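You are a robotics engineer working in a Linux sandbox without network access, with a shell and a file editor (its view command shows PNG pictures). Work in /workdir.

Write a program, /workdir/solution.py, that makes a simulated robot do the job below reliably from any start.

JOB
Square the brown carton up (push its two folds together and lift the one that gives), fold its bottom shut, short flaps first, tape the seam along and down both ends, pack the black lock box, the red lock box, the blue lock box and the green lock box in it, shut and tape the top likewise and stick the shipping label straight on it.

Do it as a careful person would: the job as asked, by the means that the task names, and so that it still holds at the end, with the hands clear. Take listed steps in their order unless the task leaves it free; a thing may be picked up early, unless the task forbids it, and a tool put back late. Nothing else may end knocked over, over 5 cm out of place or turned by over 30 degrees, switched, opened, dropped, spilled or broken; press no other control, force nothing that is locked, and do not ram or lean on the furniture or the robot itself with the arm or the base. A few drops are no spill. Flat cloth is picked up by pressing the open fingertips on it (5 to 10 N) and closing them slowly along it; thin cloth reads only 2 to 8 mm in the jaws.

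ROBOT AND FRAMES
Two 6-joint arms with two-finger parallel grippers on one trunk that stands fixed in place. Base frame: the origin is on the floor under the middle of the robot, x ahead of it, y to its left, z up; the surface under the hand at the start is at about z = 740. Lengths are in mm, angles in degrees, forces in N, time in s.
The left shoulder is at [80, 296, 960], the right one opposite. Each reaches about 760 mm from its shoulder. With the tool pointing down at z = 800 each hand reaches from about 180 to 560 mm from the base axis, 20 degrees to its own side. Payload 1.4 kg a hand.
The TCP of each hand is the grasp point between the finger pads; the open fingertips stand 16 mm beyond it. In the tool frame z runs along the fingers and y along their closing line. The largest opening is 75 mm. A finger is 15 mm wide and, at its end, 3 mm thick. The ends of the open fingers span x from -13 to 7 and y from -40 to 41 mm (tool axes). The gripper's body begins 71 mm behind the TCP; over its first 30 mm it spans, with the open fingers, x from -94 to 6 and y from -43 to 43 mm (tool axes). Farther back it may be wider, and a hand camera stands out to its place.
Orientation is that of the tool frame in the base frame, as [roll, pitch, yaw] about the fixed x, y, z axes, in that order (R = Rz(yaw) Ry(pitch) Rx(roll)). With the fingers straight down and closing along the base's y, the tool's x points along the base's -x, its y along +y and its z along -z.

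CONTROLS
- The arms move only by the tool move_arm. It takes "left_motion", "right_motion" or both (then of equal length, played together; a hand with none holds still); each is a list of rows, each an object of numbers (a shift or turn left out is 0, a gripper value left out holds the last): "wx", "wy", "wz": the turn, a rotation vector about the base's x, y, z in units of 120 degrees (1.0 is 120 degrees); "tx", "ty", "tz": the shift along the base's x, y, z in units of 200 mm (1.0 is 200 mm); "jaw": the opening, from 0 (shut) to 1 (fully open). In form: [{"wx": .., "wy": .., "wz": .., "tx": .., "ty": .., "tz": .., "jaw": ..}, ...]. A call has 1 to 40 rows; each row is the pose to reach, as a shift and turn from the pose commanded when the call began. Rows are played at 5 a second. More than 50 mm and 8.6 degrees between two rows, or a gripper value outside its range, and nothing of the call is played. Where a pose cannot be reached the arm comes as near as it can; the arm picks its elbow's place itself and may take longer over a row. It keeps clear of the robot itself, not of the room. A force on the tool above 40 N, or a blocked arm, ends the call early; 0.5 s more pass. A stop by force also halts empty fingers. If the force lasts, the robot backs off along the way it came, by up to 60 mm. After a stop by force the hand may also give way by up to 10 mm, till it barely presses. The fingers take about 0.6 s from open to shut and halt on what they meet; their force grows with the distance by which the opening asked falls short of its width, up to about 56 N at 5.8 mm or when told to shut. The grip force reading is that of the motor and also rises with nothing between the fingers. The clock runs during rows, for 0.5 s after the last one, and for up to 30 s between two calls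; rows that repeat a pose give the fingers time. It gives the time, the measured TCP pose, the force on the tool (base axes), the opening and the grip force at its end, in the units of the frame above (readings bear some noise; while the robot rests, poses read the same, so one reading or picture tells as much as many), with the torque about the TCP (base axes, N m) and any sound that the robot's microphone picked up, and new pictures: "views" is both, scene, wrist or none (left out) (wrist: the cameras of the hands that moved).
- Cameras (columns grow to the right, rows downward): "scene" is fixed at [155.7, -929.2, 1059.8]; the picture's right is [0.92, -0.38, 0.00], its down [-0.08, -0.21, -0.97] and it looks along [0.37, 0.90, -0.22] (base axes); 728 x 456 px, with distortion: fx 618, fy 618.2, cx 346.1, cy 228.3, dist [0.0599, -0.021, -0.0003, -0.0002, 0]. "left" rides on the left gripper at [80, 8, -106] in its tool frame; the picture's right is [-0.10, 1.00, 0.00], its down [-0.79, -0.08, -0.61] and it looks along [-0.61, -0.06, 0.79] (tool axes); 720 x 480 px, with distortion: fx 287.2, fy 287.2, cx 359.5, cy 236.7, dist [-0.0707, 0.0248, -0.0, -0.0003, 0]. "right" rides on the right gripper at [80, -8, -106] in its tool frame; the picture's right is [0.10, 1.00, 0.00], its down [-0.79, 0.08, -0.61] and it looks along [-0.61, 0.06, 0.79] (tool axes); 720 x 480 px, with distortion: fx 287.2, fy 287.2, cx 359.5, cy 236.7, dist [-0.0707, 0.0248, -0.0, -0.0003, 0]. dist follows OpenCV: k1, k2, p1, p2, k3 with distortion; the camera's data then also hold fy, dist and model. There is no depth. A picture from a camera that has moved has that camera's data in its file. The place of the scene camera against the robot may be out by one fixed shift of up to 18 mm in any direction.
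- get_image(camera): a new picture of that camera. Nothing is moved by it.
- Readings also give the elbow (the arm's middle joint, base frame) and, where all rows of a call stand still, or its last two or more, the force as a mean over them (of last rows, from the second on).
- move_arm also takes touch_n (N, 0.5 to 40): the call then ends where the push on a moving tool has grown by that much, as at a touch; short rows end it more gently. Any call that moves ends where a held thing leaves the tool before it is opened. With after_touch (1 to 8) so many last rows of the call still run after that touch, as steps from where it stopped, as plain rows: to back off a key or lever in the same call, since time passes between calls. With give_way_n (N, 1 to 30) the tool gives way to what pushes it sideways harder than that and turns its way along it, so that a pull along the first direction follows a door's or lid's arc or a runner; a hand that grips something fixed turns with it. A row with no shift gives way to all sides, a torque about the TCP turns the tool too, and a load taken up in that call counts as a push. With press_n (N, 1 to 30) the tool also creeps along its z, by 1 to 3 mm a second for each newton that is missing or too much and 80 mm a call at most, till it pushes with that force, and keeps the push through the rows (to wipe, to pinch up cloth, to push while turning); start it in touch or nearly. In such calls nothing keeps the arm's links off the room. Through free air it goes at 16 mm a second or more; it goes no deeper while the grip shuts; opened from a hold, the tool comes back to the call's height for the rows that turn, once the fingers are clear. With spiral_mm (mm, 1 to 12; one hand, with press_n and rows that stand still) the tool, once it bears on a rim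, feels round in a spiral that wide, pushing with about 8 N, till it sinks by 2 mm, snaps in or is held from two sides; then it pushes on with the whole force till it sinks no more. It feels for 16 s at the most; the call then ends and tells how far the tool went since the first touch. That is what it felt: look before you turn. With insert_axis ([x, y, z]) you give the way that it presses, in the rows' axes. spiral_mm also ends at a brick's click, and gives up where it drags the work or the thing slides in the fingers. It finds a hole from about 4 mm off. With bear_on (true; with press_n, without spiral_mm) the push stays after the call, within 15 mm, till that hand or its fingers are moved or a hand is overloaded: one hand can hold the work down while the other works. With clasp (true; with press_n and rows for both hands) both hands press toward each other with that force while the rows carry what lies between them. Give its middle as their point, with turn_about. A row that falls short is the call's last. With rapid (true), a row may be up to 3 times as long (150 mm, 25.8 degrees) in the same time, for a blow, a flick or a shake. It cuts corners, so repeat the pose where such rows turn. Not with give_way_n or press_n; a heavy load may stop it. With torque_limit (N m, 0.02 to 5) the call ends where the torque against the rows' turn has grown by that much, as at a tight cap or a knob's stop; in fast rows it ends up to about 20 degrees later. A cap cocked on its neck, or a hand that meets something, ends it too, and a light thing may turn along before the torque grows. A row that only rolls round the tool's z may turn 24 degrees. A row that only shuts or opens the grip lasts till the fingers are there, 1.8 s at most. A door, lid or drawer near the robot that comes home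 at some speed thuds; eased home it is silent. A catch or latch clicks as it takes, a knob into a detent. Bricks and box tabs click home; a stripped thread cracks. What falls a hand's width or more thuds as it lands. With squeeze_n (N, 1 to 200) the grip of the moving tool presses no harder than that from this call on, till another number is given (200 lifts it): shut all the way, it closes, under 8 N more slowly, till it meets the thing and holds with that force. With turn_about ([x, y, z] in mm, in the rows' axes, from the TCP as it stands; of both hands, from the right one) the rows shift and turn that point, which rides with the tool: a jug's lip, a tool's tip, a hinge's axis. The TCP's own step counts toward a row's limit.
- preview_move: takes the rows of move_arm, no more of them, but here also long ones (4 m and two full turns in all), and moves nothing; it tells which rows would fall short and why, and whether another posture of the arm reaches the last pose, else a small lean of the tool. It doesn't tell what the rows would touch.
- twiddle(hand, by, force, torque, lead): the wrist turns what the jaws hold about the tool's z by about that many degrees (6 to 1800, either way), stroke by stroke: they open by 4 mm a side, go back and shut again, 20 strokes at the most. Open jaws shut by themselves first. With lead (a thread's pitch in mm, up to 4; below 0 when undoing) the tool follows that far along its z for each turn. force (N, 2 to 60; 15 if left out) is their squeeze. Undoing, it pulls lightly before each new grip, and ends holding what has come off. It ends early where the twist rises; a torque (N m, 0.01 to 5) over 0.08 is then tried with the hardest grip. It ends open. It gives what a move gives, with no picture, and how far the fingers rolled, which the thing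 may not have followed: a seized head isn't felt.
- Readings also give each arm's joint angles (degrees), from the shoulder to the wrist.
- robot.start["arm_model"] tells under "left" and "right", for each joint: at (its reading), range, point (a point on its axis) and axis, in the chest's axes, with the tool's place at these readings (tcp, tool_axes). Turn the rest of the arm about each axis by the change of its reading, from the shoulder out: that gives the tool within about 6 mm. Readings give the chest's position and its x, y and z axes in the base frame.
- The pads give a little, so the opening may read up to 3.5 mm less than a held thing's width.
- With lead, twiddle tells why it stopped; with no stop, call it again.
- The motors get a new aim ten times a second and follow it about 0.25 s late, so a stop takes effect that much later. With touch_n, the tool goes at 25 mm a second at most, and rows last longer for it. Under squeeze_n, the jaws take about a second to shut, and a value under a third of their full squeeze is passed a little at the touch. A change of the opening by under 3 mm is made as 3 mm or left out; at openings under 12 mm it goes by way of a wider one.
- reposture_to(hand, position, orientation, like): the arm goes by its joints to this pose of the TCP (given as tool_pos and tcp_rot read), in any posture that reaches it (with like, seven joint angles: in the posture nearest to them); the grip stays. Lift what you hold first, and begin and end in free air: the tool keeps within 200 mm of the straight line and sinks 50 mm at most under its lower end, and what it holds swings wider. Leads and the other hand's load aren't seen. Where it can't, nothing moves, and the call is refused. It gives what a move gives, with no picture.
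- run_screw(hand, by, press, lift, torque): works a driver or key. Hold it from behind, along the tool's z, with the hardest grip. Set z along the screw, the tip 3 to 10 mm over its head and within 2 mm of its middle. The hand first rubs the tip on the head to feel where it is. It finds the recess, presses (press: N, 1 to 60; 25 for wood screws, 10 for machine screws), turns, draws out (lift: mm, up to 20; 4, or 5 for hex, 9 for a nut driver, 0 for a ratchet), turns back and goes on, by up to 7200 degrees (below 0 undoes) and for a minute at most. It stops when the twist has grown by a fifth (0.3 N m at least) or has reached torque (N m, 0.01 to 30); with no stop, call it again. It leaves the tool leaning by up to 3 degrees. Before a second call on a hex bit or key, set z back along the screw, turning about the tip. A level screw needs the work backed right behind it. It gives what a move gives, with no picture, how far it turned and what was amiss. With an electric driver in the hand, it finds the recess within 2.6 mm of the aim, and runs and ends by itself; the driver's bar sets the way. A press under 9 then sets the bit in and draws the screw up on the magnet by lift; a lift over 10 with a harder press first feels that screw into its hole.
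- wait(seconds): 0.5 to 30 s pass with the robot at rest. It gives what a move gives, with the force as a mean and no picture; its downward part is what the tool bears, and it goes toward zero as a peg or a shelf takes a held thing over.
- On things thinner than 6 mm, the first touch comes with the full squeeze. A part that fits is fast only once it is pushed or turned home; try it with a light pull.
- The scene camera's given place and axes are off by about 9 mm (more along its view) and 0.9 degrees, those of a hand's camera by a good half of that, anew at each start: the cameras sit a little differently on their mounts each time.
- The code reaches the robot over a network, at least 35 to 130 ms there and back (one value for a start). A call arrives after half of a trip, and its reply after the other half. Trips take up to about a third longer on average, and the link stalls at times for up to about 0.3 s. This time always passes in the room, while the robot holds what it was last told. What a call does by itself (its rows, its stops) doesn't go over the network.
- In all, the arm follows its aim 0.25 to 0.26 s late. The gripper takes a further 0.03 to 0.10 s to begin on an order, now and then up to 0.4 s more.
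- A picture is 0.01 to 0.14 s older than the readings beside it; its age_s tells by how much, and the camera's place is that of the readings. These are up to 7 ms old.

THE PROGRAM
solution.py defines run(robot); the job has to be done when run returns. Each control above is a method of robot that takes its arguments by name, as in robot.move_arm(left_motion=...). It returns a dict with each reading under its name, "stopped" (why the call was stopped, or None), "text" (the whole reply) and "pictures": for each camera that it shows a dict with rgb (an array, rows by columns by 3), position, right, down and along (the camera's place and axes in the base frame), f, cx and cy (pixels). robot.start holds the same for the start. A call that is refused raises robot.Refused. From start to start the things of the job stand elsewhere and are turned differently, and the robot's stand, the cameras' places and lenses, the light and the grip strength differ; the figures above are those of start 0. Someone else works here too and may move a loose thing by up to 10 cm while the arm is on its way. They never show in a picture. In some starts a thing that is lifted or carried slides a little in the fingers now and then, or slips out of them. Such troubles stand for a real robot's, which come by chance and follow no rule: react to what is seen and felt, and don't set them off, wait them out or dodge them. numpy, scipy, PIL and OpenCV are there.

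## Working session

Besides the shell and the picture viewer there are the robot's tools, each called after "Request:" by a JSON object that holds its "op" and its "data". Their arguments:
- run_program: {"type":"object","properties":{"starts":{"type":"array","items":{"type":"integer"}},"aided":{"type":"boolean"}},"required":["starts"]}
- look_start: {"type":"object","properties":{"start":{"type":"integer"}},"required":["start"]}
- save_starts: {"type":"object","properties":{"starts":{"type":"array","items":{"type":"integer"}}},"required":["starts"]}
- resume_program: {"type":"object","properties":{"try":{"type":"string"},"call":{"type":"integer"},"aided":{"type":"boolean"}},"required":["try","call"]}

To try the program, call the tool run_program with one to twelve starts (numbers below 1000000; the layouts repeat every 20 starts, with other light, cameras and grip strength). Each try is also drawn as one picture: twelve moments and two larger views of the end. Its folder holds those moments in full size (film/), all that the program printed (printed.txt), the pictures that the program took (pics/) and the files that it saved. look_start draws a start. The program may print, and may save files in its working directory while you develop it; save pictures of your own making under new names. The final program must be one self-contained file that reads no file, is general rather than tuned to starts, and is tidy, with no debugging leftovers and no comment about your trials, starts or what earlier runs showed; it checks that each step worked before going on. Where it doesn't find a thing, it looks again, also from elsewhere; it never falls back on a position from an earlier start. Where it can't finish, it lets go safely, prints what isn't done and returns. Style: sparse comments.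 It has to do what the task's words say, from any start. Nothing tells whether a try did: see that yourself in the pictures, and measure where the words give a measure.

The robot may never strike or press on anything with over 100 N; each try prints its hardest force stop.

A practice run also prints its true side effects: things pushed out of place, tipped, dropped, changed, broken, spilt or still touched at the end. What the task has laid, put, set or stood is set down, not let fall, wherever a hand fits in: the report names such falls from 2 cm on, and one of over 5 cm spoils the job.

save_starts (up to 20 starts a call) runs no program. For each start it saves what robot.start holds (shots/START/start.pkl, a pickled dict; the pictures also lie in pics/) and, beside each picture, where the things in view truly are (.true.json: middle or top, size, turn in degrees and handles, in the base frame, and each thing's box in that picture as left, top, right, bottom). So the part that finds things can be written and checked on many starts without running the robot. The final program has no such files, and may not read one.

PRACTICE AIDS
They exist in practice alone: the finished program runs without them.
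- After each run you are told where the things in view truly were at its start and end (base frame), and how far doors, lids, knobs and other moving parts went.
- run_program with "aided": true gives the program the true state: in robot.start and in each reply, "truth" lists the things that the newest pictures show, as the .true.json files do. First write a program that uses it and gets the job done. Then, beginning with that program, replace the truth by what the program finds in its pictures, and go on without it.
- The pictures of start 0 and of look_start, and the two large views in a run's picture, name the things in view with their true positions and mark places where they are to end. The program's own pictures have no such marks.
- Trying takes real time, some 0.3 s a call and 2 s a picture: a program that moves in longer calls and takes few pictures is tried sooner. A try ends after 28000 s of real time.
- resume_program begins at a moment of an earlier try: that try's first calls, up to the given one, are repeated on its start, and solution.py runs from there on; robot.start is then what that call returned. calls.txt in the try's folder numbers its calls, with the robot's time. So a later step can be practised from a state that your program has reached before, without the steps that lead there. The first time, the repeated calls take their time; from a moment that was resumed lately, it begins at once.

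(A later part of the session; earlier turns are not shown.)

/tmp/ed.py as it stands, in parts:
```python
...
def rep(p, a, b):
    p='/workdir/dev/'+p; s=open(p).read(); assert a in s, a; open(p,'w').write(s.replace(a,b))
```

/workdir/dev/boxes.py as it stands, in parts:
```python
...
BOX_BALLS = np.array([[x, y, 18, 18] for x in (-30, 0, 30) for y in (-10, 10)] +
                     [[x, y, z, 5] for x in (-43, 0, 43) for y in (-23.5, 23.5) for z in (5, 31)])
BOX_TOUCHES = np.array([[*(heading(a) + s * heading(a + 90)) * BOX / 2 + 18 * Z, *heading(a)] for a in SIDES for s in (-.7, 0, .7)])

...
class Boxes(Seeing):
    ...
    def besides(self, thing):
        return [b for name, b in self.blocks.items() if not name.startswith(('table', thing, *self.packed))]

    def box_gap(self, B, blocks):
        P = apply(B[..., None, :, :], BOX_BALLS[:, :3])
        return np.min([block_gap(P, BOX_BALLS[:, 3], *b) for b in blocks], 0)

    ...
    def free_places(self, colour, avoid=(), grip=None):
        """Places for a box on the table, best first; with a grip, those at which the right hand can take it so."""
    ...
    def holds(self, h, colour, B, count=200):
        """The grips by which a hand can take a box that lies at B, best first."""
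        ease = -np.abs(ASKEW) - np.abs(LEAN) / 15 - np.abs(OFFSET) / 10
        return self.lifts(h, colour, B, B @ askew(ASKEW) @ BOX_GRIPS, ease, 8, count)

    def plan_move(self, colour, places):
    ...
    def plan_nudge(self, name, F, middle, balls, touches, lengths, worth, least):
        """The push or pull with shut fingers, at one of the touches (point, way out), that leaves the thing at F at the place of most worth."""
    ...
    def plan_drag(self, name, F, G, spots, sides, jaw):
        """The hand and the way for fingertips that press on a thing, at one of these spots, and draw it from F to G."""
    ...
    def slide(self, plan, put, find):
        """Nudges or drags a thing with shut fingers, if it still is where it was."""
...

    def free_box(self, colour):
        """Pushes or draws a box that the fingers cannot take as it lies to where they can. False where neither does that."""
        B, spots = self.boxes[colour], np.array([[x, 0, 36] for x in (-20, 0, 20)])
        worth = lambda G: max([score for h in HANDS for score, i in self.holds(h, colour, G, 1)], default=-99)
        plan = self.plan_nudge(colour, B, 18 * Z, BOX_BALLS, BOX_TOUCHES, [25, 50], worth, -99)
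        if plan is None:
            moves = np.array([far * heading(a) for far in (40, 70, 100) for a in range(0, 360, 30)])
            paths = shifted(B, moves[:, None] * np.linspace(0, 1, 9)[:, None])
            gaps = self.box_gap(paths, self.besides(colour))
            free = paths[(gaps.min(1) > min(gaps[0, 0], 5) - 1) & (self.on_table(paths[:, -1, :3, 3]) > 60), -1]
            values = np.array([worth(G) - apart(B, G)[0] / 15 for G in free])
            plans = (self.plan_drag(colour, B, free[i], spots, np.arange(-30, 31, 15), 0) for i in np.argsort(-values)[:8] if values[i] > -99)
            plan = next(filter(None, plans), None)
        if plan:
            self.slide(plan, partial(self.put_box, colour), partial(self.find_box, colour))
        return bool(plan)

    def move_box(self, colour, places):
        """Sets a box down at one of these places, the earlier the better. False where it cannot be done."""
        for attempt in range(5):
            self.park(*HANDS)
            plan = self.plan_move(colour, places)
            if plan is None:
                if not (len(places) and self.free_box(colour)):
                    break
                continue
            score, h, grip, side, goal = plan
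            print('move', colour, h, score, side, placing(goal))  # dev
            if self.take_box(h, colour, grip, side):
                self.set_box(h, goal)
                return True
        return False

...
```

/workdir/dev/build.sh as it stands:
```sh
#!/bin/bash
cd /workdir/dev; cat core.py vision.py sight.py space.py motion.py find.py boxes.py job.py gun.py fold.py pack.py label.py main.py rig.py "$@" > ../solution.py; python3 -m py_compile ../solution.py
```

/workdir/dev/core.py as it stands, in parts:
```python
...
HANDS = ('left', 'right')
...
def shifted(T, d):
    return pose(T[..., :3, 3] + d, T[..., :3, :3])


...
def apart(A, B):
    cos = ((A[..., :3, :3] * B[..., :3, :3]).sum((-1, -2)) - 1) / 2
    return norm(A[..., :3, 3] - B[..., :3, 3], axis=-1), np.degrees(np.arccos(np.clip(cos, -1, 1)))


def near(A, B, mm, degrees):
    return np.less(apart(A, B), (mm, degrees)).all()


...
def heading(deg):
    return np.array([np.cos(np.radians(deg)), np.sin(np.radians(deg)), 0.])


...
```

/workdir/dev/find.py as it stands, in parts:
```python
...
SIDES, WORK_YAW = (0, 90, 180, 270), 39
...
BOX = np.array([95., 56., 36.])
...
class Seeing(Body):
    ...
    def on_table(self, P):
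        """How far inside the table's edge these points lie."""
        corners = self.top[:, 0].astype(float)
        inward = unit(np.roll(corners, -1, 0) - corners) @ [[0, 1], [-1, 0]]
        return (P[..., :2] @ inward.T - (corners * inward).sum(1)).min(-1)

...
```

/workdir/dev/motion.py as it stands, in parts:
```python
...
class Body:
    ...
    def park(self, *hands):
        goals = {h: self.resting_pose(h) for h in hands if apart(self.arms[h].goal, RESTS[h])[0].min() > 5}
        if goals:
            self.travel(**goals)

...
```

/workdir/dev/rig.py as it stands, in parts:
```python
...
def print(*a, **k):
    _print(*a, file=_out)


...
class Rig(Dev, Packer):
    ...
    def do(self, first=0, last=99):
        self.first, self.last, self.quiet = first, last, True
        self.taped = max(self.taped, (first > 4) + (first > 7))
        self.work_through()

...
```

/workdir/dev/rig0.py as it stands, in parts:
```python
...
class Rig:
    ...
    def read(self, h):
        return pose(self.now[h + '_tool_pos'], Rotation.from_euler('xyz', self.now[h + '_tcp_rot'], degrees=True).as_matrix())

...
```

Request:
{"op": "run_program", "data": {"starts": [335,315,338,327], "aided": true}}

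```text
start 335: the program ran to its end; ended at 175 s after 47 calls; force stops 0; side effects: none; picture: runs/106_start335/film.png
truly, at the start (base frame, mm): brown carton middle [423.0, -126.0, 742.0], turned -96.0 degrees; black lock box middle [404.0, 83.0, 758.0], turned 138.0 degrees; brown carton inside top [384.0, -122.0, 818.0], turned -96.0 degrees; red lock box middle [397.0, 272.0, 758.0], turned -144.0 degrees; blue lock box middle [534.0, 112.0, 758.0], turned 136.0 degrees; green lock box middle [583.0, 235.0, 758.0], turned -87.0 degrees; shipping label middle [669.0, 205.0, 815.0], turned -83.0 degrees; brown carton left bottom flap middle [347.0, -82.0, 748.0], turned to 0.0 degrees (shut 90.0, open 0.0); brown carton front bottom flap middle [340.0, -117.0, 742.0], turned to 0.0 degrees (shut 90.0, open 0.0); brown carton left wall middle [427.0, -91.0, 748.0], turned to 2.0 degrees (shut 90.0, open 0.0); brown carton back bottom flap middle [324.0, -266.0, 751.0], turned to 0.0 degrees (shut 90.0, open 0.0); brown carton left top flap middle [506.0, -100.0, 748.0], turned to 0.0 degrees (shut 90.0, open 0.0); brown carton right bottom flap middle [324.0, -301.0, 744.0], turned to -0.0 degrees (shut 90.0, open 0.0); brown carton back wall middle [407.0, -275.0, 751.0], turned to 178.0 degrees (shut 90.0, open 0.0); brown carton front top flap middle [506.0, -135.0, 742.0], turned to 0.0 degrees (shut 90.0, open 0.0); brown carton right wall middle [403.0, -310.0, 744.0], turned to 2.0 degrees (shut 90.0, open 0.0)
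truly, at the end (base frame, mm): brown carton middle [423.0, -126.0, 742.0], turned -96.0 degrees; black lock box middle [414.0, 68.0, 758.0], turned 131.0 degrees; brown carton inside top [384.0, -122.0, 818.0], turned -96.0 degrees; red lock box middle [377.0, 260.0, 758.0], turned -155.0 degrees; blue lock box middle [550.0, 126.0, 758.0], turned 119.0 degrees; green lock box middle [583.0, 235.0, 758.0], turned -87.0 degrees; shipping label middle [669.0, 205.0, 815.0], turned -83.0 degrees; brown carton left bottom flap middle [347.0, -82.0, 748.0], turned to 0.0 degrees (shut 90.0, open 0.0); brown carton left wall middle [427.0, -91.0, 748.0], turned to 2.0 degrees (shut 90.0, open 0.0); brown carton front bottom flap middle [340.0, -117.0, 742.0], turned to 0.0 degrees (shut 90.0, open 0.0); brown carton left top flap middle [506.0, -100.0, 748.0], turned to 0.0 degrees (shut 90.0, open 0.0); brown carton front top flap middle [506.0, -135.0, 742.0], turned to 0.0 degrees (shut 90.0, open 0.0); label feeder middle [695.0, 208.0, 777.0], turned -83.0 degrees; brown carton back bottom flap middle [324.0, -266.0, 751.0], turned to 0.0 degrees (shut 90.0, open 0.0)
truly, parts that move: brown carton left bottom flap turns from 90 (shut) to 0 (open) degrees: 0 at the start, 0 to 0 on the way, 0 at the end; brown carton front bottom flap turns from 90 (shut) to 0 (open) degrees: 0 at the start, 0 to 0 on the way, 0 at the end; brown carton left wall turns from 90 (shut) to 0 (open) degrees: 2 at the start, 2 to 2 on the way, 2 at the end; brown carton back bottom flap turns from 90 (shut) to 0 (open) degrees: 0 at the start, 0 to 0 on the way, 0 at the end; brown carton left top flap turns from 90 (shut) to 0 (open) degrees: 0 at the start, 0 to 0 on the way, 0 at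 the end; brown carton right bottom flap turns from 90 (shut) to 0 (open) degrees: -0 at the start, -0 to -0 on the way, -0 at the end; brown carton back wall turns from 90 (shut) to 0 (open) degrees: 178 at the start, 178 to 178 on the way, 178 at the end; brown carton front top flap turns from 90 (shut) to 0 (open) degrees: 0 at the start, 0 to 0 on the way, 0 at the end

start 315: the program ran to its end; ended at 170 s after 44 calls; force stops 0; side effects: none; picture: runs/106_start315/film.png
truly, at the start (base frame, mm): brown carton middle [423.0, -126.0, 742.0], turned -96.0 degrees; black lock box middle [404.0, 83.0, 758.0], turned 138.0 degrees; brown carton inside top [384.0, -122.0, 818.0], turned -96.0 degrees; red lock box middle [397.0, 272.0, 758.0], turned -144.0 degrees; blue lock box middle [534.0, 112.0, 758.0], turned 136.0 degrees; green lock box middle [583.0, 235.0, 758.0], turned -87.0 degrees; shipping label middle [669.0, 205.0, 815.0], turned -83.0 degrees; brown carton left bottom flap middle [347.0, -82.0, 748.0], turned to 0.0 degrees (shut 90.0, open 0.0); brown carton front bottom flap middle [340.0, -117.0, 742.0], turned to 0.0 degrees (shut 90.0, open 0.0); brown carton left wall middle [427.0, -91.0, 748.0], turned to 2.0 degrees (shut 90.0, open 0.0); brown carton back bottom flap middle [324.0, -266.0, 751.0], turned to 0.0 degrees (shut 90.0, open 0.0); brown carton left top flap middle [506.0, -100.0, 748.0], turned to 0.0 degrees (shut 90.0, open 0.0); brown carton right bottom flap middle [324.0, -301.0, 744.0], turned to -0.0 degrees (shut 90.0, open 0.0); brown carton back wall middle [407.0, -275.0, 751.0], turned to 178.0 degrees (shut 90.0, open 0.0); brown carton front top flap middle [506.0, -135.0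, 742.0], turned to 0.0 degrees (shut 90.0, open 0.0); brown carton right wall middle [403.0, -310.0, 744.0], turned to 2.0 degrees (shut 90.0, open 0.0)
truly, at the end (base frame, mm): brown carton middle [423.0, -126.0, 742.0], turned -96.0 degrees; black lock box middle [413.0, 70.0, 758.0], turned 132.0 degrees; brown carton inside top [384.0, -122.0, 818.0], turned -96.0 degrees; red lock box middle [350.0, 189.0, 758.0], turned -145.0 degrees; blue lock box middle [548.0, 129.0, 758.0], turned 118.0 degrees; green lock box middle [583.0, 235.0, 758.0], turned -87.0 degrees; shipping label middle [669.0, 205.0, 815.0], turned -83.0 degrees; brown carton left bottom flap middle [347.0, -82.0, 748.0], turned to 0.0 degrees (shut 90.0, open 0.0); brown carton left wall middle [427.0, -91.0, 748.0], turned to 2.0 degrees (shut 90.0, open 0.0); brown carton front bottom flap middle [340.0, -117.0, 742.0], turned to 0.0 degrees (shut 90.0, open 0.0); brown carton left top flap middle [506.0, -100.0, 748.0], turned to 0.0 degrees (shut 90.0, open 0.0); brown carton front top flap middle [506.0, -135.0, 742.0], turned to 0.0 degrees (shut 90.0, open 0.0); label feeder middle [695.0, 208.0, 777.0], turned -83.0 degrees
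truly, parts that move: brown carton left bottom flap turns from 90 (shut) to 0 (open) degrees: 0 at the start, 0 to 0 on the way, 0 at the end; brown carton front bottom flap turns from 90 (shut) to 0 (open) degrees: 0 at the start, 0 to 0 on the way, 0 at the end; brown carton left wall turns from 90 (shut) to 0 (open) degrees: 2 at the start, 2 to 2 on the way, 2 at the end; brown carton back bottom flap turns from 90 (shut) to 0 (open) degrees: 0 at the start, 0 to 0 on the way, 0 at the end; brown carton left top flap turns from 90 (shut) to 0 (open) degrees: 0 at the start, 0 to 0 on the way, 0 at the end; brown carton right bottom flap turns from 90 (shut) to 0 (open) degrees: -0 at the start, -0 to -0 on the way, -0 at the end; brown carton back wall turns from 90 (shut) to 0 (open) degrees: 178 at the start, 178 to 178 on the way, 178 at the end; brown carton front top flap turns from 90 (shut) to 0 (open) degrees: 0 at the start, 0 to 0 on the way, 0 at the end

start 338: the program ran to its end; ended at 202 s after 58 calls; force stops 0; side effects: none; picture: runs/106_start338/film.png
truly, at the start (base frame, mm): brown carton middle [480.0, -115.0, 742.0], turned -90.0 degrees; black lock box middle [571.0, 267.0, 758.0], turned -100.0 degrees; brown carton inside top [440.0, -115.0, 818.0], turned -90.0 degrees; red lock box middle [352.0, 182.0, 758.0], turned 88.0 degrees; blue lock box middle [446.0, 82.0, 758.0], turned -179.0 degrees; green lock box middle [540.0, 168.0, 758.0], turned -9.0 degrees; shipping label middle [675.0, 130.0, 815.0], turned -90.0 degrees; brown carton left bottom flap middle [400.0, -80.0, 748.0], turned to 0.0 degrees (shut 90.0, open 0.0); brown carton front bottom flap middle [396.0, -115.0, 742.0], turned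 to 0.0 degrees (shut 90.0, open 0.0); brown carton left wall middle [480.0, -80.0, 748.0], turned to 2.0 degrees (shut 90.0, open 0.0); brown carton back bottom flap middle [396.0, -265.0, 751.0], turned to 0.0 degrees (shut 90.0, open 0.0); brown carton right bottom flap middle [400.0, -300.0, 744.0], turned to -0.0 degrees (shut 90.0, open 0.0); brown carton back wall middle [480.0, -265.0, 751.0], turned to 178.0 degrees (shut 90.0, open 0.0); brown carton left top flap middle [560.0, -80.0, 748.0], turned to 0.0 degrees (shut 90.0, open 0.0); brown carton front top flap middle [564.0, -115.0, 742.0], turned to 0.0 degrees (shut 90.0, open 0.0); brown carton right wall middle [480.0, -300.0, 744.0], turned to 2.0 degrees (shut 90.0, open 0.0)
truly, at the end (base frame, mm): brown carton middle [480.0, -115.0, 742.0], turned -90.0 degrees; black lock box middle [576.0, 297.0, 758.0], turned -99.0 degrees; brown carton inside top [440.0, -115.0, 818.0], turned -90.0 degrees; red lock box middle [353.0, 159.0, 758.0], turned 89.0 degrees; blue lock box middle [424.0, 313.0, 758.0], turned 113.0 degrees; green lock box middle [539.0, 151.0, 758.0], turned 3.0 degrees; shipping label middle [675.0, 130.0, 815.0], turned -90.0 degrees; brown carton left bottom flap middle [400.0, -80.0, 748.0], turned to 0.0 degrees (shut 90.0, open 0.0); brown carton front bottom flap middle [396.0, -115.0, 742.0], turned to 0.0 degrees (shut 90.0, open 0.0); brown carton left wall middle [480.0, -80.0, 748.0], turned to 2.0 degrees (shut 90.0, open 0.0); brown carton left top flap middle [560.0, -80.0, 748.0], turned to 0.0 degrees (shut 90.0, open 0.0); brown carton front top flap middle [564.0, -115.0, 742.0], turned to 0.0 degrees (shut 90.0, open 0.0); brown carton back bottom flap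 middle [396.0, -265.0, 751.0], turned to 0.0 degrees (shut 90.0, open 0.0); brown carton back wall middle [480.0, -265.0, 751.0], turned to 178.0 degrees (shut 90.0, open 0.0); label feeder middle [701.0, 130.0, 777.0], turned -90.0 degrees; brown carton right bottom flap middle [400.0, -300.0, 744.0], turned to -0.0 degrees (shut 90.0, open 0.0)
truly, parts that move: brown carton left bottom flap turns from 90 (shut) to 0 (open) degrees: 0 at the start, 0 to 0 on the way, 0 at the end; brown carton front bottom flap turns from 90 (shut) to 0 (open) degrees: 0 at the start, 0 to 0 on the way, 0 at the end; brown carton left wall turns from 90 (shut) to 0 (open) degrees: 2 at the start, 2 to 2 on the way, 2 at the end; brown carton back bottom flap turns from 90 (shut) to 0 (open) degrees: 0 at the start, 0 to 0 on the way, 0 at the end; brown carton right bottom flap turns from 90 (shut) to 0 (open) degrees: -0 at the start, -0 to -0 on the way, -0 at the end; brown carton back wall turns from 90 (shut) to 0 (open) degrees: 178 at the start, 178 to 178 on the way, 178 at the end; brown carton left top flap turns from 90 (shut) to 0 (open) degrees: 0 at the start, 0 to 0 on the way, 0 at the end; brown carton front top flap turns from 90 (shut) to 0 (open) degrees: 0 at the start, 0 to 0 on the way, 0 at the end

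start 327: the program ran to its end; ended at 170 s after 45 calls; force stops 0; side effects: none; picture: runs/106_start327/film.png
truly, at the start (base frame, mm): brown carton middle [523.0, -95.0, 742.0], turned -87.0 degrees; black lock box middle [445.0, 103.0, 758.0], turned -2.0 degrees; brown carton inside top [483.0, -97.0, 818.0], turned -87.0 degrees; red lock box middle [380.0, 206.0, 758.0], turned 46.0 degrees; blue lock box middle [571.0, 100.0, 758.0], turned 88.0 degrees; green lock box middle [486.0, 235.0, 758.0], turned 84.0 degrees; shipping label middle [693.0, 87.0, 815.0], turned -74.0 degrees; brown carton left bottom flap middle [441.0, -64.0, 748.0], turned to 0.0 degrees (shut 90.0, open 0.0); brown carton front bottom flap middle [439.0, -100.0, 742.0], turned to 0.0 degrees (shut 90.0, open 0.0); brown carton back bottom flap middle [448.0, -249.0, 751.0], turned to 0.0 degrees (shut 90.0, open 0.0); brown carton left wall middle [520.0, -60.0, 748.0], turned to 2.0 degrees (shut 90.0, open 0.0); brown carton right bottom flap middle [454.0, -284.0, 744.0], turned to -0.0 degrees (shut 90.0, open 0.0); brown carton back wall middle [532.0, -244.0, 751.0], turned to 178.0 degrees (shut 90.0, open 0.0); brown carton left top flap middle [600.0, -55.0, 748.0], turned to 0.0 degrees (shut 90.0, open 0.0); brown carton right wall middle [534.0, -280.0, 744.0], turned to 2.0 degrees (shut 90.0, open 0.0); brown carton front top flap middle [606.0, -90.0, 742.0], turned to 0.0 degrees (shut 90.0, open 0.0)
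truly, at the end (base frame, mm): brown carton middle [523.0, -95.0, 742.0], turned -87.0 degrees; black lock box middle [423.0, 108.0, 758.0], turned -11.0 degrees; brown carton inside top [483.0, -97.0, 818.0], turned -87.0 degrees; red lock box middle [363.0, 188.0, 758.0], turned 46.0 degrees; blue lock box middle [583.0, 149.0, 758.0], turned 78.0 degrees; green lock box middle [484.0, 224.0, 758.0], turned 79.0 degrees; shipping label middle [693.0, 87.0, 815.0], turned -74.0 degrees; brown carton left bottom flap middle [441.0, -64.0, 748.0], turned to 0.0 degrees (shut 90.0, open 0.0); brown carton front bottom flap middle [439.0, -100.0, 742.0], turned to 0.0 degrees (shut 90.0, open 0.0); brown carton left wall middle [520.0, -60.0, 748.0], turned to 2.0 degrees (shut 90.0, open 0.0); brown carton left top flap middle [600.0, -55.0, 748.0], turned to 0.0 degrees (shut 90.0, open 0.0); brown carton front top flap middle [606.0, -90.0, 742.0], turned to 0.0 degrees (shut 90.0, open 0.0); brown carton back bottom flap middle [448.0, -249.0, 751.0], turned to 0.0 degrees (shut 90.0, open 0.0); label feeder middle [718.0, 94.0, 777.0], turned -74.0 degrees; brown carton back wall middle [532.0, -244.0, 751.0], turned to 178.0 degrees (shut 90.0, open 0.0); brown carton right bottom flap middle [454.0, -284.0, 744.0], turned to -0.0 degrees (shut 90.0, open 0.0)
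truly, parts that move: brown carton left bottom flap turns from 90 (shut) to 0 (open) degrees: 0 at the start, 0 to 0 on the way, 0 at the end; brown carton front bottom flap turns from 90 (shut) to 0 (open) degrees: 0 at the start, 0 to 0 on the way, 0 at the end; brown carton back bottom flap turns from 90 (shut) to 0 (open) degrees: 0 at the start, 0 to 0 on the way, 0 at the end; brown carton left wall turns from 90 (shut) to 0 (open) degrees: 2 at the start, 2 to 2 on the way, 2 at the end; brown carton right bottom flap turns from 90 (shut) to 0 (open) degrees: -0 at the start, -0 to -0 on the way, -0 at the end; brown carton back wall turns from 90 (shut) to 0 (open) degrees: 178 at the start, 178 to 178 on the way, 178 at the end; brown carton left top flap turns from 90 (shut) to 0 (open) degrees: 0 at the start, 0 to 0 on the way, 0 at the end; brown carton right wall turns from 90 (shut) to 0 (open) degrees: 2 at the start, 2 to 2 on the way, 2 at the end
```

```bash
cd /workdir && cp dev/bak105/solution.py solution.py; for s in 335 315 338 327; do echo == $s; awk '/^takeable/,0' runs/106_start$s/out.txt | grep -E "takeable|nudge|drag|down|end |RESULT|FAILED|Error" | sed -E 's/array//g; s/([0-9]+\.[0-9]{2})[0-9]+/\1/g; s/ +/ /g' | cut -c1-170; done
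```

```text
== 335
takeable green False
nudge green [583.5 234.9 92.9] 1 [(4.27, 'left', ([591.6, 267.9, 48.4]))]
 down 21 lag [-0.9 -1. -3.7] axis [0.16, 0.06, -0.98] y [0.93, 0.34, 0.17] along [-0.14, 0.99, 0.0] tip in box [-66.5 18.7 21.7]
 end 22 lag [ 4.5 -5.5 6.2] -6.1 F [0.2 0. 1. ] tip in box [11. 48.7 11.8]
RESULT green [0.8 0.3]
takeable black True
nudge black [405.3 82.7 137.9] 46 [(30.0, 'left', ([416.3, 69.3, 115.6]))]
 down 28 lag [ 0. 0.6 -0.2] axis [0.0, 0.0, -1.0] y [-0.5, 0.87, 0.0] along [0.95, -0.32, 0.0] tip in box [ 67.1 -19.1 18.2]
 end 29 lag [-7.5 1.5 -2.2] -7.6 F [ 0.1 -0.3 -0.5] tip in box [ 22.2 -41.3 20.3]
RESULT black [17.6 6.4]
takeable blue True
nudge blue [535.4 111.6 135.8] 44 [(29.33, 'left', ([544.2, 118.2, 111.8]))]
 down 37 lag [ 0.8 0.5 -3.3] axis [0.0, 0.0, -1.0] y [-0.5, 0.87, 0.0] along [0.53, 0.85, 0.0] tip in box [33.5 48.9 21.3]
 end 38 lag [-2.4 -0.9 -5.1] -2.0 F [ 0.4 0.5 -1.7] tip in box [43.1 8. 23.1]
RESULT blue [20.6 16.9]
takeable red True
nudge red [396.9 271. 36.6] 40 [(30.0, 'left', ([381.7, 262.8, 14.4]))]
 down 44 lag [ 0.7 -0.8 -0.5] axis [0.0, 0.0, -1.0] y [-0.5, 0.87, 0.0] along [-0.5, -0.87, 0.0] tip in box [ 67.3 -18.5 18.5]
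 end 45 lag [1.4 2.2 3.1] -2.6 F [-0.2 -0.4 1.4] tip in box [ 26.2 -38.3 14.9]
RESULT red [23.1 11.1]
== 315
takeable green False
nudge green [584.4 235. 92.6] 1 [(8.73, 'left', ([592.6, 267.9, 48.1]))]
 down 21 lag [ 1.1 1.2 -1. ] axis [0.16, 0.06, -0.98] y [0.93, 0.34, 0.17] along [-0.13, 0.99, 0.0] tip in box [-68.6 20.8 19. ]
 end 22 lag [ 4.8 -6.1 5. ] -6.6 F [ 0.3 -0. 0.9] tip in box [11.5 49. 13. ]
RESULT green [0.8 0.6]
takeable black True
nudge black [405.2 83. 137.8] 46 [(30.0, 'left', ([416.1, 69.7, 115.6]))]
 down 28 lag [ 0.6 -1. -1.7] axis [0.0, 0.0, -1.0] y [-0.5, 0.87, 0.0] along [0.95, -0.32, 0.0] tip in box [ 68.6 -20. 19.7]
 end 29 lag [-7.5 1.2 -3. ] -7.5 F [ 0.1 -0.4 -0.9] tip in box [ 22.4 -41.5 21. ]
RESULT black [15.4 5.4]
takeable blue True
nudge blue [535.4 111.8 135.7] 44 [(29.33, 'left', ([544.2, 118.3, 111.7]))]
 down 37 lag [-1.1 -0. -4.4] axis [0.0, 0.0, -1.0] y [-0.5, 0.87, 0.0] along [0.53, 0.85, 0.0] tip in box [32.6 47.2 22.4]
 end 38 lag [-1. -1. -4.6] -1.3 F [ 0.5 0.5 -1.5] tip in box [44.1 9. 22.6]
RESULT blue [22.6 17.4]
takeable red True
nudge red [397.3 271.1 36.5] 40 [(30.0, 'left', ([382. , 263. , 14.3]))]
RESULT red [94.8 0.8]
== 338
takeable green True
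nudge green [539.5 167.7 170.7] 17 [(29.33, 'left', ([ 539.4, 156.7, -165.3]))]
 down 31 lag [-0.7 0.5 -2.6] axis [0.0, 0.0, -1.0] y [-0.98, 0.17, 0.0] along [-0.37, -0.93, 0.0] tip in box [ 32.5 -47.6 20.6]
 end 32 lag [5. 0.8 5. ] -2.6 F [-0.3 -0.4 2. ] tip in box [49. -8.7 13. ]
RESULT green [17.8 12.4]
takeable black True
nudge black [570. 266.3 80.2] 23 [(30.0, 'left', ([574.3, 290.9, 80.2]))]
 down 41 lag [-0.7 0.2 -3.8] axis [0.0, 0.0, -1.0] y [-0.98, 0.17, 0.0] along [0.17, 0.99, 0.0] tip in box [-67.6 -0.7 21.8]
 end 42 lag [-1.3 -1.6 -3.3] -1.8 F [ 0.5 0.6 -1.6] tip in box [-30.7 -1. 21.3]
RESULT black [31.7 0.4]
takeable blue True
nudge blue [434.9 291.3 -60.1] 36 [(30.0, 'left', ([428.6, 307.4, -82.3]))]
 down 48 lag [-0.7 0.7 -2.1] axis [0.0, 0.0, -1.0] y [-0.5, 0.87, 0.0] along [-0.8, 0.6, 0.0] tip in box [ 68.4 -19.3 20.1]
 end 49 lag [ 6.5 -0.3 2.2] -5.4 F [-0.2 0.7 1.4] tip in box [ 25.2 -43. 15.8]
RESULT blue [25.3 6.6]
takeable red True
nudge red [351.4 181.1 88. ] 30 [(30.0, 'left', ([350.5, 156.1, 88. ]))]
 down 55 lag [1.3 0.3 0.3] axis [0.0, 0.0, -1.0] y [-0.5, 0.87, 0.0] along [-0.03, -1.0, 0.0] tip in box [67.1 1.3 17.8]
 end 56 lag [ 0.1 1.2 -1.2] -1.2 F [-0. -0.8 0.5] tip in box [31.3 0. 19.2]
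RESULT red [23. 0.6]
== 327
takeable green True
nudge green [487.3 234.9 83.7] 25 [(30.0, 'left', ([483. , 218.2, 61.4]))]
 down 21 lag [-0.1 -0.8 -2.4] axis [0.0, 0.0, -1.0] y [-0.5, 0.87, 0.0] along [0.29, -0.96, 0.0] tip in box [ 68.3 -19.6 20.4]
 end 22 lag [-3.3 2.4 -2. ] -3.2 F [-0.2 -0.6 0.2] tip in box [ 26.7 -40.9 20. ]
RESULT green [12. 5.4]
takeable black True
nudge black [445.8 102.7 -2.1] 44 [(30.0, 'left', ([428.7, 105.8, -24.3]))]
 down 28 lag [-0.5 0. -3.1] axis [0.0, 0.0, -1.0] y [-0.87, 0.5, 0.0] along [-0.93, -0.36, 0.0] tip in box [ 67.9 -19.6 21.1]
 end 29 lag [ 4.2 -1.4 3.9] -3.4 F [-0.6 -0.3 0.8] tip in box [ 24.4 -36.1 14.1]
RESULT black [23.4 8.8]
takeable blue True
nudge blue [571.2 98.7 87.5] 31 [(26.94, 'left', ([573.4, 148.6, 87.5]))]
 down 35 lag [ 0.6 0. -3.4] axis [0.32, -0.12, -0.94] y [0.88, -0.32, 0.34] along [0.04, 1.0, 0.0] tip in box [-68.8 0.7 21.4]
 end 36 lag [ 3.1 -4.1 6.2] -3.9 F [-0.7 0.7 1.5] tip in box [-4.9 3.4 11.7]
RESULT blue [51.9 9.2]
takeable red True
nudge red [381.2 206. 45.8] 24 [(30.0, 'left', ([363.8, 188.1, 45.8]))]
 down 42 lag [-0.8 -1.4 -0.7] axis [0.0, 0.0, -1.0] y [-0.5, 0.87, 0.0] along [-0.7, -0.72, 0.0] tip in box [69. 0.4 18.7]
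 end 43 lag [ 3.9 -0.8 3. ] -2.2 F [-0.4 -0.7 1.6] tip in box [30.3 3.4 15. ]
RESULT red [26. 0.5]
```

```bash
cd /workdir/dev && cat > /tmp/p2.py <<'E'
from ed import rep
s=open('boxes.py').read()
a=s.index('    def free_box(self, colour):'); b=s.index('    def move_box(self, colour, places):')
rep('boxes.py', s[a:b], '''    def freeing_plans(self, colour):
        """A plan to push a box, then one to draw it, to where the fingers can take it."""
        B, spots = self.boxes[colour], np.array([[x, 0, 36] for x in (-20, 0, 20)])
        worth = lambda G: max([score for h in HANDS for score, i in self.holds(h, colour, G, 1)], default=-99)
        yield self.plan_nudge(colour, B, 18 * Z, BOX_BALLS, BOX_TOUCHES, [25, 50], worth, -99)
        moves = np.array([far * heading(a) for far in (40, 70, 100) for a in range(0, 360, 30)])
        paths = shifted(B, moves[:, None] * np.linspace(0, 1, 9)[:, None])
        gaps = self.box_gap(paths, self.besides(colour))
        free = paths[(gaps.min(1) > min(gaps[0, 0], 5) - 1) & (self.on_table(paths[:, -1, :3, 3]) > 60), -1]
        values = np.array([worth(G) - apart(B, G)[0] / 15 for G in free])
        plans = (self.plan_drag(colour, B, free[i], spots, np.arange(-30, 31, 15), 0) for i in np.argsort(-values)[:8] if values[i] > -99)
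        yield next(filter(None, plans), None)

    def free_box(self, colour):
        """Slides a box that the fingers cannot take as it lies. False where it does not move."""
        B = self.boxes[colour]
        for plan in filter(None, self.freeing_plans(colour)):
            self.slide(plan, partial(self.put_box, colour), partial(self.find_box, colour))
            if not near(B, self.boxes[colour], 6, 4):
                return True
            self.park(*HANDS)
        return False

''')
rep('boxes.py', '''BOX_TOUCHES = np.array([[*(heading(a) + s * heading(a + 90)) * BOX / 2 + 18 * Z, *heading(a)] for a in SIDES for s in (-.7, 0, .7)])''',
'''BOX_TOUCHES = np.array([[*heading(a) * BOX / 2 + s * heading(a + 90) * [33, 9, 0] + 18 * Z, *heading(a)] for a in SIDES for s in (-1, 0, 1)])''')
E
PYTHONPATH=. python3 /tmp/p2.py; grep -n "^BOX\b\|BOX =\|BOX,\|^def near" -A1 core.py vision.py sight.py space.py find.py | head -12 | cut -c1-200; grep -n "^def near" -A4 *.py | head -6
cat > e62.py <<'E'


SRC = (None, None)


def main(g):
    g.do(0, 2)
    for c in ('black', 'red', 'blue', 'green'):
        B = g.boxes[c]
        g.park(*HANDS)
        places = g.free_places(c)
        ok = bool(g.plan_move(c, places))
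        print('takeable', c, ok)
        r = g.free_box(c) if ok else g.move_box(c, places)
        print('RESULT', c, r, np.round(apart(B, g.boxes[c]), 1), g.count)
E
./build.sh e62.py
```

```text
core.py:60:def near(A, B, mm, degrees):
core.py-61-    return np.less(apart(A, B), (mm, degrees)).all()
--
find.py:57:BOX = np.array([95., 56., 36.])
find.py-58-COLOURS = ('black', 'red', 'blue', 'green')
core.py:60:def near(A, B, mm, degrees):
core.py-61-    return np.less(apart(A, B), (mm, degrees)).all()
core.py-62-
core.py-63-
core.py-64-def axes(z, x=None, y=None):
```

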